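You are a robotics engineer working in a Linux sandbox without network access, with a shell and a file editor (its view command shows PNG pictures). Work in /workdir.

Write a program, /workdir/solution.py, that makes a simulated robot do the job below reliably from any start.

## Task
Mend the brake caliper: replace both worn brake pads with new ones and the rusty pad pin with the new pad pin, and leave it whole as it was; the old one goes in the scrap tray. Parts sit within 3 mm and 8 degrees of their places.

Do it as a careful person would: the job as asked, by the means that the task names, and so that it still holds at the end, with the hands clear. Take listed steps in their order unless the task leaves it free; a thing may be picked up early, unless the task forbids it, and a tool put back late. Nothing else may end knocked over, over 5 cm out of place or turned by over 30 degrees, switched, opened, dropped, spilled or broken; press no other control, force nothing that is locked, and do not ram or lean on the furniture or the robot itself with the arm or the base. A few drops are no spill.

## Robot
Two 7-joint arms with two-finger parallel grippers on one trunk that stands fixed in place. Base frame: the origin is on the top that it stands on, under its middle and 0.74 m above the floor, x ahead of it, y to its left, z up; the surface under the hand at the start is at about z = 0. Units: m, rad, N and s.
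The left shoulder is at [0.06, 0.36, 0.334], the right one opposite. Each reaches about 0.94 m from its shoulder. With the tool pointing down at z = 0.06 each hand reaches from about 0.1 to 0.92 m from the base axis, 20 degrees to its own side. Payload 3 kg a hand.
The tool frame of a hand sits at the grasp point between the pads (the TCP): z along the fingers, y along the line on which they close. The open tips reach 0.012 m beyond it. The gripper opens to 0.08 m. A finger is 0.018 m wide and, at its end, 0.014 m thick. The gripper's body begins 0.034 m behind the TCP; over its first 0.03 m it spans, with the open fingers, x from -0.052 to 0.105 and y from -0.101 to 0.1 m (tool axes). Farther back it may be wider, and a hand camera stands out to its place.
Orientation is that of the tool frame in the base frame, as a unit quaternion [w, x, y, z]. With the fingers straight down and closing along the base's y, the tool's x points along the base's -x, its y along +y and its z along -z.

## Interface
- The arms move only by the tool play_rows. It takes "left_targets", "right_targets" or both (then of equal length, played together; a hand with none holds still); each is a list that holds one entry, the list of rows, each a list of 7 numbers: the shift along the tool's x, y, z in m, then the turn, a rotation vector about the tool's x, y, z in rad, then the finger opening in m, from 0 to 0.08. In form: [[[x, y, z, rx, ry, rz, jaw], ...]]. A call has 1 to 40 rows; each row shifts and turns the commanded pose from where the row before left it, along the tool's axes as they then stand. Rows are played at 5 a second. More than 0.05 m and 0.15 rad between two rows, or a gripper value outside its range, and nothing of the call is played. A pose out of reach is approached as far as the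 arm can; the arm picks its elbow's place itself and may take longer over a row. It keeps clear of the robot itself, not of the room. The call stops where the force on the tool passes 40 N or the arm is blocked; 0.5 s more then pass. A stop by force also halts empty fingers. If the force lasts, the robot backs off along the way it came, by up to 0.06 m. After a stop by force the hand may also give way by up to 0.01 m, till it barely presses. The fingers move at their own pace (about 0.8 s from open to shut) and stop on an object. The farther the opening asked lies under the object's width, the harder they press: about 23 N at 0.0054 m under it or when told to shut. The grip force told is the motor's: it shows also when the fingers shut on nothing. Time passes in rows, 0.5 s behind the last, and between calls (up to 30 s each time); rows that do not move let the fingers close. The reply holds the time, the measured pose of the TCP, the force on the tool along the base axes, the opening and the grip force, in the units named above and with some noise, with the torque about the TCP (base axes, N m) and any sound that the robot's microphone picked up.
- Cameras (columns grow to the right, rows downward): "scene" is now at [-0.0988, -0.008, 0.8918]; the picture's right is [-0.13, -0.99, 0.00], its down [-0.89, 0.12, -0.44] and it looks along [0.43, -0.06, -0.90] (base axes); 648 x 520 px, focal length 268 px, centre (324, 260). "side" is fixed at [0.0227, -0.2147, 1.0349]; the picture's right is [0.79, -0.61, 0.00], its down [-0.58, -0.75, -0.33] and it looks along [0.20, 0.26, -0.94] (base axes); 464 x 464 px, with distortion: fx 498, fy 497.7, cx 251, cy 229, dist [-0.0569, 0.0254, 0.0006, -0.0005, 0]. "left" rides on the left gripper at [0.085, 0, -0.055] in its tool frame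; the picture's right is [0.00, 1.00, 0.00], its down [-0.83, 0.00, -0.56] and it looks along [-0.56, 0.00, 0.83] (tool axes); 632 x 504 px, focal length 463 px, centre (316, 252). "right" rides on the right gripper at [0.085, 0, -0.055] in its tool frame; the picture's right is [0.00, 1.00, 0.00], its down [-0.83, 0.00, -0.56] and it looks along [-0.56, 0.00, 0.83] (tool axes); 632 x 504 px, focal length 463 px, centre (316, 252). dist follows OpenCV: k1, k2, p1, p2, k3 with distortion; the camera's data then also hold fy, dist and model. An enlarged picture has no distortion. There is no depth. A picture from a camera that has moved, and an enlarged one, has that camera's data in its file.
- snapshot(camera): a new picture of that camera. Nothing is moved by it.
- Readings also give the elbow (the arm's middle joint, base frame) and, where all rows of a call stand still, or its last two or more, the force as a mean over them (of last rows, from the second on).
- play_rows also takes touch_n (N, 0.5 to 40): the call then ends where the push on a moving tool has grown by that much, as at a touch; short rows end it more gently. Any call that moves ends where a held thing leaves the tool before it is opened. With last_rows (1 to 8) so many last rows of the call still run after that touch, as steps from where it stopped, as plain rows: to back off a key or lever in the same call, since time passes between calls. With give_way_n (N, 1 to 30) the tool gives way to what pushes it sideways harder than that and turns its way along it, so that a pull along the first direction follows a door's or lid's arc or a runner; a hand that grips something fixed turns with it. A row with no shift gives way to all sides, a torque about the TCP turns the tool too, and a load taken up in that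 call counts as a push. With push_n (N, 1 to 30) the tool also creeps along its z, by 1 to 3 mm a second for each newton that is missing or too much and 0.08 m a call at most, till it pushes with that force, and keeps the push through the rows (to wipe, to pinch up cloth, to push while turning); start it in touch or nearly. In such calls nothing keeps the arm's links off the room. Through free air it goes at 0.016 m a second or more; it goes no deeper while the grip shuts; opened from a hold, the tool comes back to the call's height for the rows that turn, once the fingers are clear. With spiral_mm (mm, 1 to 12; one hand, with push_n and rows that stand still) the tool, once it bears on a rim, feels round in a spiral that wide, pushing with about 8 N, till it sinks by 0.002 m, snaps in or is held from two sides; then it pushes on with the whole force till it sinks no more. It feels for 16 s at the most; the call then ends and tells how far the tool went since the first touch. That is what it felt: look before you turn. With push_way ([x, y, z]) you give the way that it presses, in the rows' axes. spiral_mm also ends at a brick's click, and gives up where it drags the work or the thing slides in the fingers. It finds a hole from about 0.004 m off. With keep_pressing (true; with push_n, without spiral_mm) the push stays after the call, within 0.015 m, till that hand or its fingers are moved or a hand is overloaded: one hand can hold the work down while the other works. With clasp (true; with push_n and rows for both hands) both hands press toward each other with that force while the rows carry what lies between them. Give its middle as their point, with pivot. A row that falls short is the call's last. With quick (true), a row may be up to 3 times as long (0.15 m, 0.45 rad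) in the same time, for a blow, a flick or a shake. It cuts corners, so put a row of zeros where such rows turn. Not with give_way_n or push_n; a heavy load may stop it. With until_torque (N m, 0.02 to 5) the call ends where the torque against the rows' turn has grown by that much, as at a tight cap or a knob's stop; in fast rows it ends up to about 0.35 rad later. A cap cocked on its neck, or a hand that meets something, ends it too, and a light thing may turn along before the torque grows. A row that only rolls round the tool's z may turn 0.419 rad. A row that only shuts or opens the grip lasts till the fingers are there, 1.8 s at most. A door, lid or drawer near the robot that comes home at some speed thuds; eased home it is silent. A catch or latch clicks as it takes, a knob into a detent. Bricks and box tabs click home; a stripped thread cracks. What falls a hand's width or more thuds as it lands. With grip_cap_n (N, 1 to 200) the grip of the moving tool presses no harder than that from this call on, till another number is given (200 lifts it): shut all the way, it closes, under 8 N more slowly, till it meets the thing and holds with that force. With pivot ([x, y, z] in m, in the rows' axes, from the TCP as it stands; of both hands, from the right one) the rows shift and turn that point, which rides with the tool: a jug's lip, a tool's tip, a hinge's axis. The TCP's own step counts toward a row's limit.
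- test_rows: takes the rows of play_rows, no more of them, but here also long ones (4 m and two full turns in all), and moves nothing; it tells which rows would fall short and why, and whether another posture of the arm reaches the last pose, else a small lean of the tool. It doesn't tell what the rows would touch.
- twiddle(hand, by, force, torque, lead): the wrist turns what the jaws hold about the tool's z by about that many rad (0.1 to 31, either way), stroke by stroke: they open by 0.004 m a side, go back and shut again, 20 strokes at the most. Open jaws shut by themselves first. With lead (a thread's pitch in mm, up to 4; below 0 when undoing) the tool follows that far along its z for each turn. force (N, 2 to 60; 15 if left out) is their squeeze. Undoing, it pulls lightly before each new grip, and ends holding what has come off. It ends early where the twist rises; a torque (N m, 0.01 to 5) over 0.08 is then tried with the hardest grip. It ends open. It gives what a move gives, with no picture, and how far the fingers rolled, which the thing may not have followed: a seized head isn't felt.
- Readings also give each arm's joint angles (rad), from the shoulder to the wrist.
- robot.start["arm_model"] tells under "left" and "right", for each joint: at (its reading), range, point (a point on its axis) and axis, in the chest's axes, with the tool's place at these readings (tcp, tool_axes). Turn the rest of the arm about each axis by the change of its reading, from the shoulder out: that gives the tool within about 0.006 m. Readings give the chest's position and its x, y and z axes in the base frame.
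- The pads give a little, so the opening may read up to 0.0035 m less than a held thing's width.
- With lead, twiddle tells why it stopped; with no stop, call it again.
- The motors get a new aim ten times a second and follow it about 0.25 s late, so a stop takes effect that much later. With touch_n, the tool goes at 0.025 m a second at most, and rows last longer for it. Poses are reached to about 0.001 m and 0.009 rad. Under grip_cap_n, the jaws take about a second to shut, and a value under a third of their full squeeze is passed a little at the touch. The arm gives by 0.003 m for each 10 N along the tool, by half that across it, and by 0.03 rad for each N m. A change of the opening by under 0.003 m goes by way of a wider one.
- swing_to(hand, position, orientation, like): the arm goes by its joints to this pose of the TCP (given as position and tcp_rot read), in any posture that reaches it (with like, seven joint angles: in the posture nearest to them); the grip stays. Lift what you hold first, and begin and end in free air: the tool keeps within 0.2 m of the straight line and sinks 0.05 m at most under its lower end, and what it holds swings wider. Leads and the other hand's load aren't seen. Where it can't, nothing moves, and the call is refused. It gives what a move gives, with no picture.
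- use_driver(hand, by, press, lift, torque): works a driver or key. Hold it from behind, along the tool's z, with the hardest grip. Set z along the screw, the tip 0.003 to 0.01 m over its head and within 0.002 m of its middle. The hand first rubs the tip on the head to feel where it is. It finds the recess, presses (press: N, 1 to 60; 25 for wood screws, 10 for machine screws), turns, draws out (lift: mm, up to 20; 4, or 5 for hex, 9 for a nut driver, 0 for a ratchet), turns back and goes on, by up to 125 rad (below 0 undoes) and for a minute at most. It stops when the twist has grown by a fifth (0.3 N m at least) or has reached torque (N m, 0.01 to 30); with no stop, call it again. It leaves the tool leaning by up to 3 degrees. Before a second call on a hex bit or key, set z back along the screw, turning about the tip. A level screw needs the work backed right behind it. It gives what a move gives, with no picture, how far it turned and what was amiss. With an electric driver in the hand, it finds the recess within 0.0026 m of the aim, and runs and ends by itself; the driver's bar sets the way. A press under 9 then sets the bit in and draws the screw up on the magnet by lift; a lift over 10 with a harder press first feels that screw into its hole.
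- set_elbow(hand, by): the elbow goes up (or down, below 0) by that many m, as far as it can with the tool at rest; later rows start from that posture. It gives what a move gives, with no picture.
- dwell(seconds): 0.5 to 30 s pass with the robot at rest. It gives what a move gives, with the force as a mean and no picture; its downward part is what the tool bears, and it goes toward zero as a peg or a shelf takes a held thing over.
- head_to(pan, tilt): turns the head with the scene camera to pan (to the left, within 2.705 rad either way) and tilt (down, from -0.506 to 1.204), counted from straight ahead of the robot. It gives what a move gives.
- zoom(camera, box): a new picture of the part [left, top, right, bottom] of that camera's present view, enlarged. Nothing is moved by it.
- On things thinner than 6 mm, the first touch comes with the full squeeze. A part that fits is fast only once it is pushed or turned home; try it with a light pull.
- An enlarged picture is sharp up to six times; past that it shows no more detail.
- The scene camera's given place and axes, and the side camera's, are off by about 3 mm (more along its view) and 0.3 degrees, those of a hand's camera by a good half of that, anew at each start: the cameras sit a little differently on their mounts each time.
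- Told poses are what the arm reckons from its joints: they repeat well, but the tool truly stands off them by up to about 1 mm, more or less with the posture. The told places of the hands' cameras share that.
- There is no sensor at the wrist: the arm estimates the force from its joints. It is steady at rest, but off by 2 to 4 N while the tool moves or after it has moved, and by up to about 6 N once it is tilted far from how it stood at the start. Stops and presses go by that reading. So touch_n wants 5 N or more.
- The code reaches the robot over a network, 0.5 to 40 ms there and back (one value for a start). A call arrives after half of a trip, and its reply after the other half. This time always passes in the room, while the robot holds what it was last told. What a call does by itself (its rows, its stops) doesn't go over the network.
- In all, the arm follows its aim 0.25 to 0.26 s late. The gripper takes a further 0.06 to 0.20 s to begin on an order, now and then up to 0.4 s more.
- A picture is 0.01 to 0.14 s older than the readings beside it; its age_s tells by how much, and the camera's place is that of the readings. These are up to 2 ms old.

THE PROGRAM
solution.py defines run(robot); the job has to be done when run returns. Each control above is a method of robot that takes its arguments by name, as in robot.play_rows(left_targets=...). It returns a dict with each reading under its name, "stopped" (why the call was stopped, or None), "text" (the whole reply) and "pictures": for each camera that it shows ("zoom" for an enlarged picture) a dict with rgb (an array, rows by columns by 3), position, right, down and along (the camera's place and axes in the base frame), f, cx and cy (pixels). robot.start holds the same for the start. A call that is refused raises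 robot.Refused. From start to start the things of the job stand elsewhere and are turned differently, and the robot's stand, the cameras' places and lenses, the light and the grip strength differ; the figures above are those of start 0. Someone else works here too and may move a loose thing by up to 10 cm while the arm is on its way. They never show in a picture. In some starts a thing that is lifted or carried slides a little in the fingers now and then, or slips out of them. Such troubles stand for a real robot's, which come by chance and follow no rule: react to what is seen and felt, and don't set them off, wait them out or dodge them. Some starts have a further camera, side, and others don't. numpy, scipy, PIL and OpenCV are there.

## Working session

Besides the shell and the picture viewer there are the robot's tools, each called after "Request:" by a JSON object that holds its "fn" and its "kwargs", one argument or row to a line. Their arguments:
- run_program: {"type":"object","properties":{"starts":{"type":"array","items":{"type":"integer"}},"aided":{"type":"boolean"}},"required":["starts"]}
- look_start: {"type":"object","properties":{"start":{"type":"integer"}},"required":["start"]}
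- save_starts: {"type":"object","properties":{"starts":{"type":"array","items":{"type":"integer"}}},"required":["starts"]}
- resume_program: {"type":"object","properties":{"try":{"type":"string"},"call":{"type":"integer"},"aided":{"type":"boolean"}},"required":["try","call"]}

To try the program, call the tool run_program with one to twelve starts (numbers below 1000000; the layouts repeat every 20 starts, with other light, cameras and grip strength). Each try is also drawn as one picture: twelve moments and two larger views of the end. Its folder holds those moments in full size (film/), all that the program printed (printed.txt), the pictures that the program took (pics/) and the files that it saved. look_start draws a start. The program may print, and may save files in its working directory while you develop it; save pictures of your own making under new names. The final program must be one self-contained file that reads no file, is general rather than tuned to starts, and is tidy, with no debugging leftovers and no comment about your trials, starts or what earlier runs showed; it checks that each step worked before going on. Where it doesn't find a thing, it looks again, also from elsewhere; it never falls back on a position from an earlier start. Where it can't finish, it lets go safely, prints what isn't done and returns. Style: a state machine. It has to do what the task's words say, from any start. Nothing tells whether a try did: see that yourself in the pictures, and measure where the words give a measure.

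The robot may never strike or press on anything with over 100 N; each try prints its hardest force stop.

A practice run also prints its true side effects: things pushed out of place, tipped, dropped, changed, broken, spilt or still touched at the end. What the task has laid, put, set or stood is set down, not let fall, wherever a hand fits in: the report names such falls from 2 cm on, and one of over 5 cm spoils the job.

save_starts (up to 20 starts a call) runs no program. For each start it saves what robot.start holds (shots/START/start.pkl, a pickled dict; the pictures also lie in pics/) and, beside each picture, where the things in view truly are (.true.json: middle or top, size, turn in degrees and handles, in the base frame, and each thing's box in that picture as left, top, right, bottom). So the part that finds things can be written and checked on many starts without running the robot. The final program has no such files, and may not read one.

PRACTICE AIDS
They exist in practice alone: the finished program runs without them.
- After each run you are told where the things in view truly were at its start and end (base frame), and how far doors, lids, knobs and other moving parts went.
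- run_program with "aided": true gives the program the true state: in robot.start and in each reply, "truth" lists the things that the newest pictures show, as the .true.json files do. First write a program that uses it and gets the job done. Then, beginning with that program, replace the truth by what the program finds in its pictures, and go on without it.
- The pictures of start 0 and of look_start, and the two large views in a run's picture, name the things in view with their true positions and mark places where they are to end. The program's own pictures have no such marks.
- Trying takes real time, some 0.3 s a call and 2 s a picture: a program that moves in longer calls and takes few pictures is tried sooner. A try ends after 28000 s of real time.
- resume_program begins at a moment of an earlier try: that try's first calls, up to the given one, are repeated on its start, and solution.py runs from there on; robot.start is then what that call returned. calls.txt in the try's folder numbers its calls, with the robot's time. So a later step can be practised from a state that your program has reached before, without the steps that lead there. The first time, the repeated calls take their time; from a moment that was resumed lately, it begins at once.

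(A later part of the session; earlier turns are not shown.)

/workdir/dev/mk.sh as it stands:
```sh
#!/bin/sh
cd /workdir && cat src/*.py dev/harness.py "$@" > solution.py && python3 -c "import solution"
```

```bash
cd /workdir && cat src/60_plans.py
```

```text
# ------------------------------------------------------------------------------------- planning

MOST_SLANT = 62.0
REGRIP_COST = 30.0
PIN_STANDOFF = PIN_LENGTH + 5


def shortfall(margin, needed, wanted):
    """From 0 where a margin is as wanted to 1 where it is just as needed; below that infinite."""
    return max(wanted - margin, 0) / (wanted - needed) if margin >= needed else np.inf


@dataclass
class Route:
    poses: list
    angles: np.ndarray          # of the joints at its beginning
    cost: float
    history: np.ndarray = None  # of the joint angles, until the hand is back from the place of work


@dataclass(eq=False)
class Plan:
    """One way for an arm to do a step."""
    arm: Arm
    tools: list                 # the tool's poses at the place of work
    width: float                # of what is between the fingers
    cost: float
    sidestep: tuple = NO_STEP   # from there to where the hand comes down and rises
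    grip: Grip = None
    lifted: Part = None         # the part that is picked up
    laid: list = ()             # the poses that a part takes while it is laid down
    seat: np.ndarray = None     # the pose in the caliper at which a part is let go
    onward: "Plan" = None       # the step after this one, which has to be possible as well
    opening: float = None       # the widest for which there is room
    route: Route = None

    def __post_init__(self):
        span, roll = self.arm.posture(self.tools[-1])
        self.cost += slant(self.tools[-1]) / 15 + 3 * shortfall(180 - abs(roll), 10, 55)
        self.cost += 8 * shortfall(norm(span), 130, 300) + 3 * shortfall(720 - norm(span), 5, 70)
        self.cost += self.onward.cost if self.onward else 0

    def way_in(self, far, near):
        """The poses from one distance before the place of work to another."""
        return [backed(self.tools[0], length, self.sidestep)
                for length in (far, np.clip(norm(self.sidestep), near, far), near)]

    def visit(self):
        """The poses from the travel height to the place of work and back."""
        return [*self.way_in(np.inf, 0),
                *(backed(self.tools[-1], length, self.sidestep) for length in (0, norm(self.sidestep), np.inf))]

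    def resembles(self, other):
        apart = np.abs(self.tools[0] - other.tools[0])
        return self.arm is other.arm and apart[:, :3].max() < 0.2 and apart.max() < 10

    def crowding(self, bench, *checks, slack=0.0):
        """The cost of how near points come to things; a check is points, gaps needed and wanted, and a weight."""
        cost = 0.0
        for points, needed, wanted, weight in checks:
            if cost < np.inf:
                points = np.reshape(points, (-1, 3))
                gap = min(bench.room(points, wanted), self.arm.neighbour.gaps(points, wanted).min())
                cost += weight * shortfall(gap + slack, needed, wanted)
        return cost

    def hindrance(self, bench, slack=0.0):
        """The cost of tight spots for the hand on its way in and out; infinite where there is no room."""
        lengths = (0, 12, 30, 50, 75, 110, 160, 220, 290)
        tools = [self.tools[-1], *(backed(self.tools[0], length, self.sidestep) for length in lengths)]
        if distance(self.tools[0], self.tools[-1]) > 5:
            tools += [backed(self.tools[-1], length) for length in lengths[2::2]]
        tools = np.array(tools)
        for spare, risk in ((12, 0.0), (6, 1.5)):
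            self.opening = min(self.width + spare, 80.0)
            cost = risk + self.crowding(bench, (place(tools, finger_skin(self.opening)), 0.1, 1, 0.5), slack=slack)
            if cost < np.inf:
                break
        if self.laid and cost < np.inf:
            swept = place(np.array(self.laid), self.arm.load.model.skin)
            swept[..., 2] = np.maximum(swept[..., 2], swept[..., 2].min() + 8)
            cost += self.crowding(bench, (swept[:-1], 2.5, 5, 2), (swept[-1], -10, 5, 8))
        if cost < np.inf:
            cost += self.crowding(bench, (place(tools, HAND_BONES), ARM_RADIUS, ARM_RADIUS + 10, 1),
                                  (place(tools, HAND_SKIN), 4, 20, 4), slack=2 * slack)
        if self.lifted and cost < np.inf:
            swept = place(tools[2:] @ inv(self.grip.pose), self.lifted.model.skin).reshape(-1, 3)
            cost += 3 * shortfall(bench.room(swept, 1, self.lifted), -4, -1)
        return cost + (self.onward.hindrance(bench, slack) if self.onward and cost < np.inf else 0)

    def strain(self, bench, route):
        """The cost of how the whole arm moves on a route and at the place of work."""
        linkage, tools = self.arm.linkage, np.array(route.poses[2:-2])
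        if self.crowding(bench, (place(tools, finger_skin(80)), 30, 31, 1), (place(tools, HAND_SKIN), 10, 11, 1)) > 2:
            return np.inf
        route.history = linkage.follow(route.angles, route.poses + self.visit())
        if route.history is None:
            return np.inf
        history = route.history[min(3, len(route.history) - 1):]
        leeway, twist = np.abs(history[:, None] - linkage.limits).min(), abs(history[-1, 2])
        bones = [linkage.bones(angles) for angles in history]
        return (4 * shortfall(leeway, 0, 0.1) + 2 * max(twist - 0.7, 0)
                + self.crowding(bench, (bones, ARM_RADIUS, ARM_RADIUS + 30, 4)))

    def rehearse(self, bench, outsets=None):
        """Chooses the best route from one of the outsets, and gives its cost."""
        visit = self.visit()
        routes = [Route([start, *self.arm.route(start, visit[0], height)], angles, cost + height / 1000)
                  for start, angles, cost in outsets or self.arm.outsets() for height in (TRAVEL_HEIGHT, 400, 500)]
        cost, self.route = next(cheapest(routes, lambda route: self.strain(bench, route)), (np.inf, None))
        if self.onward and self.route:
            cost += self.onward.rehearse(bench, [(visit[-1], self.route.history[-1], 0.0)])
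        return cost


def cheapest(plans, *surcharges, limit=np.inf):
    """The plans with their whole costs, cheapest first. A surcharge is worked out only when it may matter."""
    queue = [(plan.cost, number, 0, plan) for number, plan in enumerate(plans)]
    heapq.heapify(queue)
    while queue and queue[0][0] < limit:
        cost, number, paid, plan = heapq.heappop(queue)
        if paid == len(surcharges):
            yield cost, plan
        else:
            heapq.heappush(queue, (cost + surcharges[paid](plan), number, paid + 1, plan))


def sidesteps(tool):
    """Steps by which a leaning hand may come in under something, with their costs."""
    yield NO_STEP, 0.0
    if slant(tool) > 10:
        back = -unit(tool[:3, 2] * (1, 1, 0))
        yield 30 * back + 30 * UP, 0.5
        yield 70 * back + 25 * UP, 1.0


def lookouts(arm, eye, target, rolls):
    """Plans to hold the camera at the eye, with the target in the free upper part of its picture."""
    camera = shift(*eye) @ turn(*tipped(-UP, np.subtract(target, eye))) @ DOWN
    for roll in rolls:
        tool = camera @ turn(z=roll) @ turn(x=-15 if arm.load else -4) @ inv(arm.mount)
        yield Plan(arm, [tool], 80.0, norm(rotation_between(arm.aim, tool)) / 90)


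def vantages(spot):
    """Eyes and spots on the table to look at, in ever wider rings around a spot."""
    for aside, outward in (([(0, 0)], 0), (circle(150, 4), 0.4), (circle(240, 6), 1)):
        for offset in aside:
            eye = np.clip(spot[:2] + offset, (150, -380), (440, 380))
            yield np.append(eye, 480), np.append(spot[:2] + np.multiply(offset, outward), 0)


def fittings(arm, bench, part, grip, held):
    """Plans to bring a part that is held so to a free seat in the caliper."""
    if not grip.proper:
        return
    if part.model is PIN:
        choices = [(PIN_SEAT @ turn(x=roll), (PIN_STANDOFF, 1.5), 0.0) for roll in (0, -20, 20)]
        held = squared(held)
    else:
        choices = [(seat @ shift(z=height), (0,), height / 4)
                   for seat in bench.free_seats(part) for height in (0, 6, 12)]
    for seat, stations, cost in choices:
        tools = [bench.caliper.pose @ seat @ shift(x) @ inv(held) for x in stations]
        if slant(tools[0]) < MOST_SLANT:
            yield Plan(arm, tools, grip.width, cost, seat=seat)


def cost_to_reach_into(arm, bench, tray):
    plans = [Plan(arm, [spot @ shift(z=20) @ turn(z=yaw) @ DOWN], TAB_WIDTH, 0.0)
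             for spot, _ in tray_spots(tray, PAD) for yaw in range(0, 360, 45)]
    return np.mean(sorted(min(plan.cost + plan.hindrance(bench), 10) for plan in plans)[:8])


def usable(grips, bench, part):
    """The grips for which there is room right at the part, each with the risk that the fingers snag as they close."""
    def room(points, *apart):
        if not len(grips):
            return np.zeros(0)
        return bench.room([place(part.pose @ grip.pose, points(grip)) for grip in grips], 5, *apart)

    grips = np.array([grip for grip in grips if grip and slant(part.pose @ grip.pose) < MOST_SLANT])
    grips = grips[room(lambda grip: finger_skin(min(grip.width + 6, 80))) > 0.1]
    grips = grips[room(lambda _: HAND_SKIN[::3]) > 4]
    wide, shut = room(lambda grip: finger_skin(grip.width + 12), part), room(lambda grip: finger_skin(grip.width), part)
    return zip(grips, 3 * np.maximum(np.minimum(wide, 1.5) - shut, 0))


def pickings(arms, bench, part, grips):
    """Plans to pick a part up; those from which it gets to its place easily cost less."""
    depth = bench.depth_in_bore(part.pose) if part.model is PIN else 0
    guided = depth > 0 or part.model is PAD and part.pose[2, 2] > 0.95
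    scrapping = {arm: cost_to_reach_into(arm, bench, bench.tray) for arm in arms if not part.seats}
    for (grip, risk), arm in itertools.product(usable(grips, bench, part), arms):
        tool = part.pose @ grip.pose
        tools = [tool, shift(*bench.caliper.pose[:3, 0] * depth) @ tool]
        if part.seats:
            sequels = [(plan, 0.0) for plan in fittings(arm, bench, part, grip, inv(grip.pose))]
            sequels.append((None, REGRIP_COST))
        else:
            sequels = [(None, scrapping[arm])]
        steps = [(NO_STEP, 0.0)] if guided else sidesteps(tool)
        for (step, detour), (onward, delay) in itertools.product(steps, sequels):
            yield Plan(arm, tools, grip.width, grip.cost + risk + detour + delay, step, grip, None if guided else part,
                       onward=onward)


def hinging(load, pitch, lean):
    """Poses of tool and pad while the pad, with its foot pressed on the ground, hinges in the fingers to a lean."""
    hinge = place(load.pose, [PAD_HINGE])[0]
    tools, poses = [], []
    for angle in np.linspace(0, lean - pitch - lean_in_hand(load.pose), 7):
        held = about(hinge, turn(y=angle)) @ load.pose
        pose = DOWN @ turn(y=pitch) @ held
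        poses.append(PAD.resting(shift(*-place(pose, [(0, 0, -PAD_FOOT)])[0]) @ pose, -0.7))
        tools.append(poses[-1] @ inv(held))
    return tools, poses


def lean_in_hand(held):
    """How far the foot of a held pad has swung toward the camera."""
    return np.degrees(np.arctan2(-held[0, 2], -held[2, 2]))


def toppled(model, pose):
    """The pose in which a part ends that is let go while it leans on its lowest point."""
    corners = place(pose, model.corners)
    return model.resting(levelled(model, pose, corners[corners[:, 2].argmin()]), 0)


def ways_to_lay(load, grip):
    """Ways to lay a held part flat near the origin: the poses of the tool and of the part, and a cost."""
    for side, pitch in itertools.product(SIDES, (20, 12, 0)):
        if grip.proper and grip.width == TAB_WIDTH and 10 < pitch + side * lean_in_hand(load.pose) < 70:
            tools, poses = hinging(load, side * pitch, side * 76)
            yield tools, [*poses, toppled(PAD, poses[-1])], (20 - pitch) / 10 + (side < 0)
    axis = (DOWN @ load.pose)[:3, 0]
    for aim in [axis * (1, 1, 0)] if load.model is PIN else [UP, -UP]:
        levelling = tipped(axis, aim)
        for angle in {min(norm(levelling), limit) for limit in (0, 15, 30, 45) if norm(levelling) - limit < 65}:
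            for roll in (0, -20, 20) if load.model is PIN else (0,):
                pose = load.model.resting(turn(*unit(levelling) * angle) @ DOWN @ load.pose @ turn(x=roll), 0.3)
                yield [pose @ inv(load.pose)], [pose, toppled(load.model, pose)], (norm(levelling) - angle) / 8


def layings(arm, grip, ways, spots):
    """Plans for these ways of setting the held part down, at each spot (a pose and a cost) and turned every way."""
    for (tools, poses, cost), (spot, remoteness), yaw in itertools.product(ways, spots, range(0, 360, 30)):
        frame = spot @ turn(z=yaw) @ shift(*-place(poses[-1], [arm.load.model.middle])[0, :2])
        yield Plan(arm, frame @ tools, grip.width, cost + remoteness + (yaw % 90 > 0), laid=list(frame @ poses))


def prospect(arms, bench, part, pose):
    """How much harder than usual it would be to go on with a part that lies so."""
    part.pose = pose
    plans = pickings(arms, bench, part, [grip for grip in GRIPS[part.model] if grip.proper and grip.cost < 3])
    ranking = cheapest(plans, lambda plan: plan.hindrance(bench),
                       lambda plan: plan.rehearse(bench, [(plan.arm.ready, READY_ANGLES, 0.0)]), limit=REGRIP_COST)
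    cost, _ = next(ranking, (REGRIP_COST + 5, None))
    part.pose = None
    return max(cost - (17 if part.model is PAD else 7), 0)


def tray_spots(tray, model):
    """Spots in the tray; those that leave the most room for the other parts cost least."""
    best = (34, 0) if model is PIN else (24, 38)
    for x, y in itertools.product((-best[0], 0, best[0]), (-38, 0, 38)):
        yield tray.pose @ shift(x, y, TRAY_FLOOR), norm(np.abs((x, y)) - best) / 15
```

```bash
cd /workdir && cat src/70_job.py
```

```text
# -------------------------------------------------------------------------------------- the job

class State(Enum):
    SURVEY = auto()         # calibrate the cameras and look over the bench
    TAKE_STOCK = auto()     # see which way the caliper faces and where the parts sit
    CHOOSE = auto()         # decide what is to be done next
    SEARCH = auto()         # look for a missing thing from several sides
    APPROACH = auto()       # bring a hand over the part and look at it closely
    GRASP = auto()
    DRAW_OUT = auto()       # take the part clear and see how it sits in the fingers
    SCRAP = auto()
    FIT_PAD = auto()
    FIT_PIN = auto()
    SET_ASIDE = auto()      # lay a part on the table to take it anew
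    INSPECT = auto()        # look over the finished work
    GIVE_UP = auto()
    LEAVE = auto()
    END = auto()


OVERVIEW_EYE, BENCH_MIDDLE = np.array([330.0, 0.0, 700.0]), np.array([350.0, 0.0, 0.0])
BENCH_BACK = np.array([(500.0, y, 0.0) for y in (0, -220, 220)])
HOVER = 60.0
SKEWS = (-36, -18, 18, 36)
SWINGS = (-90, -60, -30, 30, 60, 90)
MOST_SETBACKS = 12
MOST_STATES = 400
MOST_TESTS = 60
HINGE_GRIP, PAD_PUSH, PIN_PUSH, MOST_PULL = 6.0, 14.0, 26.0, 30.0   # N
PROBES = ((0, 0), (0, -2), (0, 2), (1.8, 0), (-1.8, 0))     # where the pin's tip feels for the bore, in turn


class Job:
    """The state machine. Each state is the method of its name, which gives the next state."""

    def __init__(self, robot):
        self.arms = [Arm(robot, "right"), Arm(robot, "left")]
        self.bench = Bench()
        self.part = self.bench.parts[0]
        self.plan = None                    # of the latest pick
        self.attempt, self.failures = None, []      # the latest plan, and those that came to grief
        self.probes = itertools.cycle(PROBES)
        self.overview = None
        self.missing, self.last_seen = None, {}
        self.stock_taken = self.inspected = False

    def run(self):
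        state = State.SURVEY
        for count in itertools.count():
            if (count > MOST_STATES or self.part.setbacks > MOST_SETBACKS) and state is not State.LEAVE:
                state = State.GIVE_UP
            try:
                state = getattr(self, state.name.lower())()
            except Trouble as trouble:
                state = self.after_trouble(state, trouble)
            if state is State.END:
                return

    def after_trouble(self, state, trouble):
        print(f"{state.name}, {self.part.name}: {trouble}")
        self.part.setbacks += 1
        if isinstance(trouble, Slipped):
            self.last_seen[self.part] = self.arm.tool[:3, 3]
        elif self.attempt:
            self.failures += [self.attempt] * (4 if isinstance(trouble, Blocked) else 1)
        if state is State.GIVE_UP:
            return State.LEAVE
        return State.DRAW_OUT if self.arm.load else State.CHOOSE

    # Helpers of the states

    def best_plan(self, plans, *surcharges):
        """The cheapest of the plans that has room and is in reach. Its arm takes over; the other is parked."""
        self.attempt = None
        self.arm.withdraw()
        at_work = self.arm
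        ranking = cheapest(plans, lambda plan: (plan.arm is not at_work) + 1.5 * sum(map(plan.resembles, self.failures)),
                           lambda plan: plan.hindrance(self.bench), lambda plan: plan.rehearse(self.bench), *surcharges)
        for _, plan in itertools.islice(ranking, MOST_TESTS):
            if plan.arm is not self.arm:
                self.arm.park()
                self.arm = plan.arm
            if self.arm.parked or plan.route.angles is READY_ANGLES:
                self.arm.swing(READY_ANGLES)
            plan.rehearse(self.bench, self.arm.outsets()[:1])
            if plan.route and self.arm.reaches(plan.route.poses + plan.visit()):
                self.attempt = plan
                return plan
        raise NoRoom("no hand has room for it")

    def go_in(self, plan, short=0.0):
        """Brings the hand to this far before the plan's first pose."""
        self.arm.move(*plan.route.poses, pace=FAST)
        self.arm.exit = plan.way_in(np.inf, 0)[1] if any(plan.sidestep) else None
        self.arm.move(*plan.way_in(np.inf, short))
        self.arm.settle()

    def look_from(self, eye, target, rolls=range(0, 360, 30)):
        arms = [self.arm] if self.arm.load else self.arms
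        plan = self.best_plan(plan for arm in arms for plan in lookouts(arm, eye, target, rolls))
        if not self.arm.load:
            self.arm.opening = 80.0
        self.go_in(plan)

    def look_over(self, fixture):
        """Looks down on a fixture and finds it anew, as it may have been moved."""
        away = unit((fixture.middle - self.bench.caliper.middle) * (1, 1, 0))
        self.look_from(fixture.middle * (1, 1, 0) + 30 * away + (0, 0, 400), fixture.middle)
        return self.bench.hunt_fixture(fixture, self.arm, fixture.middle, 110)

    def confirm(self, thing, doubt):
        return self.bench.confirm(thing, self.arm.picture(thing.middle, thing.model.radius + 12), doubt)

    def miss(self, thing):
        """Leads to the search for a thing that is not where it was."""
        if thing.pose is not None:
            self.last_seen[thing] = thing.middle
        if thing in self.bench.parts:
            thing.pose = None
        self.missing = thing
        return State.SEARCH

    def find_part(self, part, spot):
        """Looks for a part around a spot. What looks like it has to do so from a second side as well."""
        bench, first_eye = self.bench, (self.arm.tool @ self.arm.mount)[:3, 3]
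        for pose in distinct((each.pose for each in bench.hunt_part(part, self.arm, spot)), 10, 2):
            middle, corners = place(pose, [part.model.middle])[0], place(pose, part.model.corners)
            eyes = [eye - 70 * UP for eye, _ in vantages(middle) if norm(eye - first_eye) > 90]
            eye = min(eyes, key=lambda eye: bench.hidden_share(corners, eye) + norm(eye - middle) / 500)
            self.look_from(eye, middle)
            sighting = bench.examine(part, self.arm, pose)
            if sighting:
                bench.note(part, sighting.pose)
                return True
        return False

    def see_load(self):
        """Sees how the part sits in the fingers now."""
        arm, load = self.arm, self.arm.load
        picture = arm.picture(place(arm.tool, [load.middle])[0], load.model.radius + 8, past_load=False)
        sightings = [fit(load.model, arm.tool @ load.pose, picture, doubt)
                     for doubt in HELD_DOUBTS[load.model] + (() if self.plan.grip.cost < 4 else (GUESS_DOUBT,))]
        if max(sighting.weight for sighting in sightings) < SURE_MATCH[load.model]:
            swung = (about(FINGER_TIP * UP, turn(y=angle)) @ load.pose for angle in SWINGS)
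            sightings += [fit(load.model, arm.tool @ pose, picture, HELD_DOUBTS[load.model][-1]) for pose in swung]
        best = max(sighting.weight for sighting in sightings)
        sighting = next(sighting for sighting in sightings if sighting.weight > best - 0.02)
        if sighting.weight < LEAST_MATCH[load.model]:
            return False
        load.pose = inv(arm.tool) @ sighting.pose
        return True

    def plan_to_fit(self):
        """The plan to fit the held part; None if the grip does not allow it."""
        if self.failures and self.failures[-1] is self.attempt:
            self.look_over(self.bench.caliper)
        with contextlib.suppress(NoRoom):
            return self.best_plan(fittings(self.arm, self.bench, self.part, self.plan.grip, self.arm.load.pose))
        return None

    def check_place(self, fixture, doubt):
        """Looks whether the part has stayed where it was put."""
        if not self.look_over(fixture):
            return self.miss(fixture)
        return State.CHOOSE if self.confirm(self.part, doubt) else self.miss(self.part)

    def let_go(self, plan, pose):
        """Opens the fingers; the part is expected to come to rest in that pose."""
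        self.bench.note(self.part, pose)
        self.arm.open(plan.opening)

    def lay_down(self, plan):
        """From over its spot: sets the part on the ground, lets a pad hinge over until it lies, and lets go."""
        arm = self.arm
        arm.move(backed(plan.tools[0], 35))
        self.see_load()
        planned, actual = place(np.array([plan.laid[0], plan.tools[0] @ arm.load.pose]), arm.load.model.corners)
        if abs(planned[:, 2].min() - actual[:, 2].min()) > 2.5:
            raise Trouble("it has slid in the fingers")
        if arm.ease_down(plan.tools[0]) and distance(arm.tool, plan.tools[0]) > 15:
            raise Trouble("something is in the way where it was to lie")
        if len(plan.tools) > 1:
            arm.squeeze(HINGE_GRIP)
            arm.move(*plan.tools[1:], pace=GENTLE)
        self.let_go(plan, plan.laid[-1])
        arm.withdraw()

    def table_spots(self):
        spots = self.bench.bare_spots(self.overview)
        costs = [norm((spot - self.bench.caliper.middle)[:2]) / 100 + abs(spot[1]) / 100 for spot in spots]
        return [(shift(*spots[index]), costs[index]) for index in np.argsort(costs)[:40]]

    # The states

    def survey(self):
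        for arm in self.arms:
            arm.calibrate()
            if arm is not self.arm:
                arm.park()
        self.look_from(OVERVIEW_EYE, BENCH_MIDDLE, rolls=(90, 270))
        self.overview = self.arm.picture()
        for fixture in self.bench.fixtures:
            self.bench.hunt_fixture(fixture, self.arm, BENCH_MIDDLE, 330)
        for obstacle, spot in itertools.product(self.bench.obstacles, BENCH_BACK):
            if obstacle.pose is None:
                self.look_from(OVERVIEW_EYE + spot * (0, 0.5, 0), spot, rolls=(90, 270))
                self.bench.hunt_fixture(obstacle, self.arm, spot, 330)
        return State.CHOOSE

    def take_stock(self):
        caliper, rusty_pin = self.bench.caliper, self.bench.parts[0]
        aside = np.append(circle(20, 7)[self.part.setbacks % 7] * self.part.setbacks, 240)
        self.look_from(caliper.middle + aside, caliper.middle)
        picture = self.arm.picture(caliper.middle, CALIPER.radius)
        if not self.bench.confirm(caliper, picture, STANDING_DOUBT):
            return self.miss(caliper)
        poses = [caliper.pose, caliper.pose @ turn(z=180)]
        matches = [self.bench.sighting(rusty_pin, pose @ PIN_SEAT, picture, (2, 1, 1, 1, 1, 1)).match for pose in poses]
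        if max(matches) < 1.3 * min(matches):
            raise Trouble("it is not clear on which side its head is")
        caliper.pose = poses[np.argmax(matches)]
        for part in self.bench.parts:
            part.pose = part.source.pose @ part.berth
        self.stock_taken = True
        return State.CHOOSE

    def choose(self):
        if self.overview is None:
            return State.SURVEY
        for fixture in self.bench.fixtures:
            if fixture.pose is None:
                return self.miss(fixture)
        if not self.stock_taken:
            return State.TAKE_STOCK
        if self.arm.load:
            if not self.part.seats:
                return State.SCRAP
            return State.FIT_PIN if self.part.model is PIN else State.FIT_PAD
        for part in self.bench.parts:
            if not self.bench.is_done(part):
                self.part, self.inspected = part, False
                return self.miss(part) if part.pose is None else State.APPROACH
        return State.LEAVE if self.inspected else State.INSPECT

    def search(self):
        thing, bench = self.missing, self.bench
        if thing in bench.parts:
            for fixture in (bench.holder, bench.tray):
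                if not self.look_over(fixture):
                    return self.miss(fixture)
        for eye, spot in vantages(self.last_seen.get(thing, BENCH_MIDDLE)):
            with contextlib.suppress(NoRoom):
                self.look_from(eye, spot)
                if self.find_part(thing, spot) if thing in bench.parts else bench.hunt_fixture(thing, self.arm, spot, 170):
                    return State.CHOOSE
        print(f"SEARCH: {thing.name} is nowhere to be seen")
        return State.GIVE_UP

    def approach(self):
        part, bearer = self.part, self.bench.bearer(self.part)
        grips = GRIPS[part.model]
        grips = grips + [skewed(grip, part, angle) for grip in grips for angle in SKEWS if part in self.last_seen]
        try:
            self.plan = self.best_plan(pickings(self.arms, self.bench, part, grips))
        except NoRoom:
            self.miss(part)
            raise
        self.arm.opening = max(self.plan.opening, 36.0)
        self.go_in(self.plan, HOVER)
        if bearer in (self.bench.caliper, self.bench.holder) and not self.confirm(bearer, STANDING_DOUBT):
            return self.miss(bearer)
        hidden = part.model is PIN and self.bench.depth_in_bore(part.pose) > 0
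        if not hidden and not self.confirm(part, SEATED_DOUBT if bearer is part.source else LOOSE_DOUBT):
            return self.miss(part)
        planned, tool = self.plan.tools[0], part.pose @ self.plan.grip.pose
        self.plan.tools = [tool]
        if distance(planned, tool) > 8 or self.plan.hindrance(self.bench, slack=1.0) == np.inf:
            raise Trouble("it does not lie as it seemed to")
        return State.GRASP

    def grasp(self):
        arm, part, grip = self.arm, self.part, self.plan.grip
        tool = self.plan.tools[0]
        arm.opening = self.plan.opening
        arm.move(*self.plan.way_in(HOVER - 5, 30))
        skimming = part.model is PAD and self.bench.room(place(tool, finger_skin(grip.width)), 2, part) < 0.9
        if arm.ease_down(shift(z=-0.8 * skimming) @ tool) and distance(arm.tool, tool) > 2.5:
            self.miss(part)
            raise Trouble("the fingers met something on their way to it")
        arm.squeeze()
        if not (grip.width - 3.5 if grip.proper else 2) < arm.gap < grip.width + 2:
            arm.open(self.plan.opening)
            self.miss(part)
            raise Trouble("the fingers did not close on it as they should")
        turned = grip.square and arm.gap < grip.square.width + 1
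        held = inv(grip.square.pose) if turned else inv(arm.tool) @ part.pose
        arm.load, part.pose = Thing(part.name, part.model, squared(held) if part.model is PIN else held), None
        return State.DRAW_OUT

    def draw_out(self):
        arm = self.arm
        depth = self.bench.depth_in_bore(arm.tool @ arm.load.pose) if self.part.model is PIN else 0
        if depth > 0:
            clear = shift(*self.bench.caliper.pose[:3, 0] * (depth + 8)) @ arm.aim
        else:
            clear = backed(arm.aim, 40) if arm.exit is None else arm.exit
        start = arm.aim
        arm.squeeze()
        if arm.feel(clear, pace=GENTLE, force=MOST_PULL):
            arm.move(start, pace=GENTLE)
            self.let_go(self.plan, arm.tool @ arm.load.pose)
            raise Blocked("it does not come free")
        arm.withdraw()
        arm.settle()
        self.see_load()
        return State.CHOOSE

    def scrap(self):
        arm, tray, grip = self.arm, self.bench.tray, self.plan.grip
        try:
            plan = self.best_plan(layings(arm, grip, ways_to_lay(arm.load, grip), tray_spots(tray, self.part.model)))
        except NoRoom:
            return State.SET_ASIDE
        self.go_in(plan, 100)
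        sighting = self.bench.sighting(tray, tray.pose, arm.picture(), STANDING_DOUBT)
        if sighting.in_view > 0.15 and (sighting.match < 0.3 or distance(sighting.pose, tray.pose) > 8):
            self.look_over(tray)
            raise Trouble("the scrap tray is not where it was")
        self.lay_down(plan)
        return self.check_place(tray, (12, 8, 8, 10, 20, 10))

    def fit_pad(self):
        arm, caliper = self.arm, self.bench.caliper
        plan = self.plan_to_fit()
        if plan is None:
            return State.SET_ASIDE
        self.go_in(plan, 75)
        self.confirm(caliper, STANDING_DOUBT)
        if not self.see_load():
            raise Trouble("it is not seen clearly in the fingers")

        def tool(inward, height):
            return caliper.pose @ plan.seat @ shift(-inward, 0, height - plan.seat[2, 3]) @ inv(arm.load.pose)

        # The foot enters well clear of the housing's edge, then moves out so that the lining passes the disc.
        arm.move(tool(2, 70), tool(2, 58), pace=GENTLE)
        arm.settle()
        arm.feel(tool(2, 54), tool(2, 31), tool(-0.6, 29), tool(-0.6, 22), tool(0, 16), tool(0, plan.seat[2, 3] - 1),
                 force=PAD_PUSH)
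        if distance(arm.tool, tool(0, 0)) > 14:
            raise Trouble("it caught on its way into the caliper")
        self.let_go(plan, tool(0, 0.5) @ arm.load.pose)
        arm.move(backed(arm.aim, 20), pace=GENTLE)
        return self.check_place(caliper, SEATED_DOUBT)

    def fit_pin(self):
        arm, caliper = self.arm, self.bench.caliper
        plan = self.plan_to_fit()
        if plan is None:
            return State.SET_ASIDE
        probe = np.array(next(self.probes))

        def tool(outward, aside=probe):
            return caliper.pose @ shift(outward, *aside) @ plan.seat @ inv(squared(arm.load.pose))

        self.go_in(plan, 80)
        arm.move(backed(plan.tools[-1], 50))
        arm.settle()
        self.confirm(caliper, STANDING_DOUBT)
        arm.move(backed(tool(PIN_STANDOFF + 8), 40), tool(PIN_STANDOFF + 8))
        arm.settle()
        if not self.see_load():
            raise Trouble("it is not seen clearly in the fingers")
        arm.move(tool(PIN_STANDOFF + 4), tool(PIN_STANDOFF), pace=GENTLE)
        arm.settle()
        if arm.feel(tool(PIN_STANDOFF - 2), tool(PIN_LENGTH - 6), pace=CREEPING, force=10):
            raise Trouble("its tip missed the bore")
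        if arm.feel(tool(18, probe / 2), force=15) or arm.feel(tool(10, probe / 2), pace=CREEPING, force=15):
            raise Trouble("it caught on its way through the pads")
        arm.feel(tool(-4, probe / 2), pace=CREEPING, force=PIN_PUSH)
        self.probes = itertools.cycle(PROBES)
        self.let_go(plan, arm.tool @ arm.load.pose)
        arm.move(backed(arm.aim, 15), pace=GENTLE)
        return self.check_place(caliper, SEATED_DOUBT)

    def set_aside(self):
        arm, grip = self.arm, self.plan.grip
        self.part.setbacks += 1
        plan = self.best_plan(layings(arm, grip, ways_to_lay(arm.load, grip), self.table_spots()),
                              lambda plan: prospect(self.arms, self.bench, self.part, plan.laid[-1]))
        self.go_in(plan, 35)
        self.lay_down(plan)
        return self.miss(self.part)

    def inspect(self):
        self.inspected = True
        for fixture, doubt in ((self.bench.caliper, SEATED_DOUBT), (self.bench.tray, LOOSE_DOUBT)):
            if not self.look_over(fixture):
                return self.miss(fixture)
            for part in self.bench.riders(fixture):
                if not self.confirm(part, doubt):
                    return self.miss(part)
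        return State.CHOOSE

    def give_up(self):
        arm = self.arm
        with contextlib.suppress(Trouble):
            if arm.load:
                self.set_aside()
        if arm.load:
            arm.feel(shift(z=-arm.aim[2, 3]) @ arm.aim, pace=GENTLE)
            arm.open(self.plan.opening)
        return State.LEAVE

    def leave(self):
        try:
            self.arm.park()
        except Trouble as trouble:
            print(f"The hand could not be parked: {trouble}")
        undone = [f"{part.name} is not in {'its seat' if part.seats else 'the scrap tray'}"
                  for part in self.bench.parts if not self.bench.is_done(part)]
        print("Not done: " + "; ".join(undone) + "." if undone else
              "Done: the new pads and the new pin are in the caliper, the old ones in the scrap tray.")
        return State.END


def run(robot):
    Job(robot).run()
```

```bash
cd /workdir && ls -lat runs | head; for r in 032_start15 032_start16 033_start15; do echo == $r; ls runs/$r; tail -5 runs/$r/printed.txt; done; ls -la solution.py src
```

```text
total 372
drwxr-xr-x  4 agent agent 4096 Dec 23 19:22 033_start15
drwxr-xr-x 93 agent agent 4096 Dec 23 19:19 .
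drwxr-xr-x  4 agent agent 4096 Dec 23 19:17 032_start16
drwxr-xr-x  4 agent agent 4096 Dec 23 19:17 032_start15
drwxr-xr-x  4 agent agent 4096 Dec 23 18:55 031_start18
drwxr-xr-x  4 agent agent 4096 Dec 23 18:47 031_start17
drwxr-xr-x  4 agent agent 4096 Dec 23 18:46 031_start14
drwxr-xr-x  4 agent agent 4096 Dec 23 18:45 031_start19
drwxr-xr-x  4 agent agent 4096 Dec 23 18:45 031_start15
== 032_start15
calls.txt
film
film.png
log.pkl
log.txt
pics
printed.txt
solution.py
FIT_PAD, the first new pad: it is not seen clearly in the fingers
FIT_PAD, the first new pad: it is not seen clearly in the fingers
FIT_PAD, the first new pad: it is not seen clearly in the fingers
FIT_PAD, the first new pad: it is not seen clearly in the fingers
Not done: the first new pad is not in its seat; the second new pad is not in its seat; the new pin is not in its seat.
== 032_start16
calls.txt
film
film.png
log.pkl
log.txt
pics
printed.txt
solution.py
FIT_PAD, the first new pad: it is not seen clearly in the fingers
FIT_PAD, the first new pad: it is not seen clearly in the fingers
FIT_PAD, the first new pad: it is not seen clearly in the fingers
FIT_PAD, the first new pad: it is not seen clearly in the fingers
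Not done: the first new pad is not in its seat; the second new pad is not in its seat; the new pin is not in its seat.
== 033_start15
calls.txt
film
film.png
pics
printed.txt
solution.py
left_torque: [-0.13, 0.03, 0.0]
left_finger_gap: 0.0218
left_grasp_force: 7.4
left_joint angles: [0.485, 1.185, 0.845, 1.374, -0.262, 1.148, -1.95]
left_elbow: [0.3079, 0.15
-rw-r--r-- 1 agent agent 96467 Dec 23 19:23 solution.py

src:
total 112
drwxr-xr-x  2 agent agent  4096 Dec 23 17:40 .
drwxr-xr-x 11 agent agent  4096 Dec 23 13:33 ..
-rw-r--r--  1 agent agent 10086 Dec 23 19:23 10_geometry.py
-rw-r--r--  1 agent agent  9609 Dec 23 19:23 20_models.py
-rw-r--r--  1 agent agent 10475 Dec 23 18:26 30_vision.py
-rw-r--r--  1 agent agent 13950 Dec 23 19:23 40_arm.py
-rw-r--r--  1 agent agent 12553 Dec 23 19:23 50_bench.py
-rw-r--r--  1 agent agent 13808 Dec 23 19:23 60_plans.py
-rw-r--r--  1 agent agent 20016 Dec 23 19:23 70_job.py
```

```bash
cd /workdir && cat dev/aside.py; cat dev/harness.py; cat dev/lg.sh; cat dev/mc.py | head -70; dev/mk.sh dev/x_up.py; tail -14 solution.py
```

```text
exec(open('/workdir/dev/mc.py').read())
class JJ: table_spots=Job.table_spots
for run in sys.argv[1:]:
    P,F=load(run); ov=pic_of(P[2])
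    d=[d for d in P if d['tag']=='fit_pad' and d['load']][0]; out=[]
    for k,side in ((3,1),(3,-1),(5,0)):
        B=b=bench_at(d); b.parts[3].pose=b.caliper.pose@PAD_SEATS[0]; part=b.parts[k]; part.pose=None
        if k==5: b.parts[4].pose=b.caliper.pose@PAD_SEATS[1]
        j=JJ(); j.bench=b; j.overview=ov; t=time.time()
        lying=turn(y=90*side) if side else turn(y=-PIN_SLOPE)
        grip=min((g for g in GRIPS[part.model] if g.width in(TAB_WIDTH,63.4)),key=lambda g:slant(lying@g.pose)+abs(g.cost-1.95))
        arm=arms[0]; arm.load=Thing('l',part.model,inv(grip.pose)); spots=j.table_spots()
        c,p=best(b,layings(arm,grip,ways_to_lay(arm.load,grip),spots),lambda p:prospect(arms,b,part,p.laid[-1])); t=time.time()-t
        arm.load=None
        if p is None: out.append('NOLAY'); continue
        part.pose=shift(1.5,-1.5)@p.laid[-1]
        out.append(f'{c:.0f}@{part.middle[:2].round()} {t:.0f}s {desc(*best(b,picks(b,part)))}')
    print(run,len(spots),' | '.join(out),flush=True)


# ======================= development harness =======================
import pickle, time, traceback, builtins
np.set_printoptions(precision=1, suppress=True, linewidth=220)
_LOG=[]; _PICS=[]; _FITS=[]; _ST={'t':0,'truth':None,'calls':0}
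_NAMES={id(v):k for k,v in dict(PAD=PAD,PIN=PIN,CALIPER=CALIPER,HOLDER=HOLDER,TRAY=TRAY,LEAFLET=LEAFLET,RACK=RACK).items()}
def _log(*a): _LOG.append(' '.join(str(x) for x in a))
def print(*a): _log('!!',*a); builtins.print(*a)
def _six(a,b): return np.r_[(inv(a)@b)[:3,3],rotation_between(a,b)]
_picture=Arm.picture
def _pic(self,*a,**k):
    p=_picture(self,*a,**k); p.index=len(_PICS)
    job=_ST['job']
    _PICS.append(dict(jpg=cv2.imencode('.png',p.rgb,[cv2.IMWRITE_PNG_COMPRESSION,1])[1],f=p.focal,cx=p.centre[0]+.5,cy=p.centre[1]+.5,pose=p.pose,tool=self.tool,gap=self.gap,side=self.side,tag=_ST.get('state'),truth=_ST['truth'],
        load=self.load and (_NAMES[id(self.load.model)],self.load.pose),bench=[None if t.pose is None else t.pose.copy() for t in job.bench.things]))
    return p
Arm.picture=_pic
_fit=fit
def fit(model,pose,picture,doubt,hiders=()):
    s=_fit(model,pose,picture,doubt,hiders); pictures=[picture]
    _FITS.append((_NAMES.get(id(model),'fingers'),[p.index for p in pictures],pose,s.pose,s.match,s.in_view,s.weight,doubt))
    return s
def _true(part):
    t=_ST['truth'] or []; t=t if isinstance(t,list) else t.get('things',[])
    k=[w for w in ('rusty','worn','new pad','new pin') if w in part.name][0]; k={'new pad':'new brake','new pin':'new pad pin'}.get(k,k)
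    return ' true '+str([[round(1000*c) for c in x['centre']] for x in t if k in x['name']])
def _wrap(cls,name,label):
    f=getattr(cls,name)
    def g(self,*a,**k):
        n=len(_FITS); t=time.process_time(); r=f(self,*a,**k)
        fs=[x for x in _FITS[n:] if (r and x[3] is r[0].pose if name=='hunt_part' else x[1]==_FITS[-1][1])]
        if fs:
            b=max(fs,key=lambda x:x[6]); _log('   ',name,label(self,a),b[0],'->',bool(r),f'w {b[6]:.2f} m {b[4]:.2f} v {b[5]:.2f} pic',b[1],'d',_six(b[2],b[3]),'at',b[3][:3,3],f'cpu {time.process_time()-t:.1f}')
        else: _log('   ',name,label(self,a),'->',bool(r))
        return r
    setattr(cls,name,g)
for _n in ('confirm','hunt_fixture','hunt_part'):
    if hasattr(Bench,_n): _wrap(Bench,_n,lambda s,a:a[0].name)
_wrap(Job,'find_part',lambda s,a:a[0].name+_true(a[0])); _wrap(Job,'see_load',lambda s,a:str(_six(DOWN,s.arm.load.pose))); _wrap(Arm,'calibrate',lambda s,a:s.side)
_best=Job.best_plan
def _bp(self,plans,*sur):
    t=time.process_time(); n=_ST.get('tests',0)
    try: p=_best(self,plans,*sur)
    except NoRoom: _log('    no plan; tests',_ST.get('tests',0)-n,f'cpu {time.process_time()-t:.1f}'); raise
    T=p.tools[-1]; _log('    plan',p.arm.side,f'cost {p.cost:.1f}+{p.hindrance(self.bench):.1f} at',T[:3,3],f'head {heading(T):.0f} slant {slant(T):.0f} roll {p.arm.posture(T)[1]:.0f} strain {p.strain(self.bench,p.route):.1f} route {p.route.cost:.1f} step {norm(p.sidestep):.0f}','grip',p.grip and (p.grip.width,p.grip.cost,p.grip.proper),'onward',bool(p.onward),'tests',_ST.get('tests',0)-n,f'cpu {time.process_time()-t:.1f}')
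    return p
Job.best_plan=_bp
def _state(name):
    f=getattr(Job,name)
    def g(self):
        _ST['state']=name
        if name!='choose': _log(f"[{_ST['t']:.0f}s call {_ST['calls']}]",name.upper(),self.part.name)
        return f(self)
    setattr(Job,name,g)
for _s in State:
    if _s is not State.END: _state(_s.name.lower())
class _Robot:
    def __init__(s,r):
        s.r=r; s.start=dict(r.start); s.Refused=r.Refused; s.start['pictures']=dict(s.start.get('pictures') or {})
        for h in ('left','right'):
            if h not in s.start['pictures']: s.start['pictures'][h]=r.snapshot(camera=h)['pictures'][h]
    def __getattr__(s,n):
        f=getattr(s.r,n)
        def g(**k):
            _ST['calls']+=1
            if n=='play_rows' and _INJECT:
                r=_inject(s,k)
                if r is not None: return r
            r=f(**k)
            if r.get('truth'): _ST['truth']=r['truth']
            if n=='test_rows':
                _ST['tests']=_ST.get('tests',0)+1
                if 'fall short' in r['text']: _log('       x',r['text'][:170].replace('\n',' '))
            if n=='swing_to':
                d=np.array(r[k['hand']+'_joint angles'])-k['like']
                if np.abs(d).max()>0.25 or r['stopped']: _log('       swing',k['hand'],k['like'][0],'off',d,r['stopped'])
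            if n=='play_rows':
                _ST['t']=r['t']; h='left' if 'left_targets' in k else 'right'
                x=[l for l in r['text'].split('\n') if not l.startswith(('t:','left_','right_','chest','head','right joints','left joints','stops so far'))]
                F=np.array(r[h+'_contact_force'])
                if x or norm(F)>6.5 or 'touch_n' in k or ('grip_cap_n' in k and _ST.get('state') not in ('draw_out','survey')):
                    _log('      ',h[0],r['t'],{a:b for a,b in k.items() if 'targets' not in a},'p',np.array(r[h+'_position'])*1000,'F',F,'gap',round(r[h+'_finger_gap']*1000,1),r[h+'_grasp_force'],[y[:150] if 'as much as' not in y else 'TOUCH' for y in x])
            return r
        return g
_INJECT=None
def run(robot):
    job=_ST['job']=Job(_Robot(robot))
    if '_prepare' in globals(): _prepare(job,robot)
    try: job.run()
    except Exception: print(traceback.format_exc())
    open('log.txt','w').write('\n'.join(_LOG)+'\n'); pickle.dump((_PICS,_FITS),open('log.pkl','wb'))
#!/bin/sh
# lg.sh run 'from-pattern' nlines
sed -n "/$2/,\$p" /workdir/runs/$1/log.txt | head -${3:-40} | sed -e 's/np.float64//g; s/the holder of the new parts //; s/the caliper //; s/the scrap tray //; s/way \[0. 0. 1.\] //; s/grip None onward False //; s/  */ /g; s/\[ /[/g; s/{.grip_cap_n.: 200.0}/G/; s/-> //; s/ cpu 0\.[01]$//' | cut -c1-${4:-200}
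exec(open('/workdir/dev/show.py').read().split("if __name__")[0])
class R: start=pickle.load(open('/workdir/shots/0/start.pkl','rb'))
arms=[Arm(R,'right'),Arm(R,'left')]
for a in arms: a.aim=a.ready; a.parked=True
def bench_of(s,done=0):
    b=Bench(); t=truth_of(s)
    b.caliper.pose,b.holder.pose,b.tray.pose,b.obstacles[0].pose=t['caliper'],t['holder'],t['tray'],t['leaflet']
    b.obstacles[1].pose=shift(t['caliper'][0,3]+258,t['caliper'][1,3]+274)
    for k,p in enumerate(b.parts):
        p.pose=p.source.pose@p.berth if k>=done else (b.caliper.pose@p.seats[min(k-3,len(p.seats)-1)] if p.seats else None)
    return b
def best(b,plans,*more):
    return next(cheapest(plans,lambda p:p.hindrance(b),lambda p:p.rehearse(b),*more),(np.inf,None))
def picks(b,part,sk=False): return pickings(arms,b,part,GRIPS[part.model]+[skewed(g,part,a) for g in GRIPS[part.model] for a in SKEWS if sk])
def desc(c,p): return 'NONE' if p is None else f'{p.arm.side[0]}{c:.1f}/s{slant(p.tools[0]):.0f}'+f'w{p.width:.0f}'+('+' if p.onward else '')+f'/k{p.strain(B,p.route):.1f}'*('B' in globals())
def why(b,p,label=''):
    tools=np.array([p.tools[-1], *(backed(p.tools[0], back, p.sidestep) for back in (0, 12, 30, 60, 100, 150, 210, 290))])
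    def worst(pts,lim):
        pts=np.array(pts); n=pts.shape[1]; pts=pts.reshape(-1,3)
        r=[(t.model.gaps(place(inv(t.pose),pts),lim),t.name) for t in b.others()]+[(pts[:,2],'    table'),(PARKED_ARM.gaps(place(inv(p.arm.neighbour.pose),pts),lim),'    neigh')]
        g,nm=min(r,key=lambda x:x[0].min()); i=g.argmin()
        return f'{g.min():.0f} {nm[4:12]}@{i//n}.{i%n} {pts[i].round()}'
    h=p.arm.linkage.follow(READY_ANGLES,[p.arm.ready]+p.arm.route(p.arm.ready,p.visit()[0],300)+p.visit())
    print(label,p.arm.side[0],f'c{p.cost:.1f} h{p.hindrance(b):.1f} slant {slant(p.tools[0]):.0f} z',p.tools[0][:3,2],f'roll {p.arm.posture(p.tools[0])[1]:.0f}','F',worst(place(tools,finger_skin(p.width+6)),5),'H',worst(place(tools,HAND_SKIN),20),'B',None if h is None else (worst([p.arm.linkage.bones(q) for q in h],90),np.abs(h[:,None]-p.arm.linkage.limits).min((0,1))))
def bench_at(d):
    b=Bench()
    for t,p in zip(b.things,d['bench']): t.pose=p
    return b
    try: job.run()
    except Exception: print(traceback.format_exc())
    open('log.txt','w').write('\n'.join(_LOG)+'\n'); pickle.dump((_PICS,_FITS),open('log.pkl','wb'))
# new pads are first laid down lining up, anywhere
_UP=set(); _fit_pad=Job.fit_pad; _wtl=ways_to_lay; _pros=prospect
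def _fp(self):
    global ways_to_lay,prospect
    if self.part in _UP: return _fit_pad(self)
    _UP.add(self.part); rng=np.random.default_rng(_ST['calls'])
    ways_to_lay=lambda l,g:[w for w in _wtl(l,g) if w[1][-1][2,0]<0]
    prospect=lambda *a:rng.uniform(0,5)
    try: return self.set_aside()
    finally: ways_to_lay,prospect=_wtl,_pros
Job.fit_pad=_fp
```

Request:
{"fn": "run_program", "kwargs": {
  "starts": [15,16],
  "aided": true
}}

```text
start 15: the program ran to its end; ended at 467 s after 364 calls; force stops 0; side effects: none; picture: runs/034_start15/film.png
truly, at the start (base frame, m): new brake pad middle [0.209, -0.15, 0.044], turned -97.0 degrees; new brake pad middle [0.215, -0.101, 0.044], turned -97.0 degrees; new pad pin middle [0.15, -0.119, 0.027], turned 33.0 degrees; worn brake pad middle [0.233, 0.003, 0.168], turned -105.0 degrees; worn brake pad middle [0.237, 0.017, 0.168], turned 75.0 degrees; rusty pad pin middle [0.233, 0.004, 0.181], turned -105.0 degrees; scrap tray top [0.207, 0.195, 0.004], turned -58.0 degrees; brake leaflet middle [0.516, 0.008, 0.133], turned -91.0 degrees
truly, at the end (base frame, m): new brake pad middle [0.237, 0.016, 0.168], turned 75.0 degrees; new brake pad middle [0.234, 0.003, 0.168], turned -105.0 degrees; new pad pin middle [0.233, 0.004, 0.181], turned -35.0 degrees; worn brake pad middle [0.25, 0.195, 0.009], turned 30.0 degrees; worn brake pad middle [0.174, 0.175, 0.009], turned 21.0 degrees; rusty pad pin middle [0.188, 0.227, 0.009], turned 75.0 degrees; scrap tray top [0.207, 0.195, 0.004], turned -58.0 degrees
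FIT_PAD, the second new pad: no hand has room for it
FIT_PIN, the new pin: its tip missed the bore
Done: the new pads and the new pin are in the caliper, the old ones in the scrap tray.

start 16: the program ran to its end; ended at 567 s after 439 calls; force stops 0; side effects: none; picture: runs/034_start16/film.png
truly, at the start (base frame, m): new brake pad middle [0.379, -0.218, 0.044], turned -89.0 degrees; new brake pad middle [0.378, -0.168, 0.044], turned -89.0 degrees; new pad pin middle [0.316, -0.195, 0.027], turned 36.0 degrees; worn brake pad middle [0.283, -0.047, 0.168], turned -105.0 degrees; worn brake pad middle [0.287, -0.033, 0.168], turned 75.0 degrees; rusty pad pin middle [0.283, -0.046, 0.181], turned -105.0 degrees; scrap tray top [0.237, 0.163, 0.004], turned -64.0 degrees; brake leaflet middle [0.596, -0.07, 0.133], turned -85.0 degrees
truly, at the end (base frame, m): new brake pad middle [0.283, -0.046, 0.168], turned -105.0 degrees; new brake pad middle [0.287, -0.033, 0.168], turned 75.0 degrees; new pad pin middle [0.283, -0.046, 0.181], turned -51.0 degrees; worn brake pad middle [0.213, 0.124, 0.009], turned 116.0 degrees; worn brake pad middle [0.281, 0.157, 0.009], turned 17.0 degrees; rusty pad pin middle [0.222, 0.196, 0.009], turned 102.0 degrees; scrap tray top [0.237, 0.164, 0.004], turned -64.0 degrees
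Done: the new pads and the new pin are in the caliper, the old ones in the scrap tray.
```

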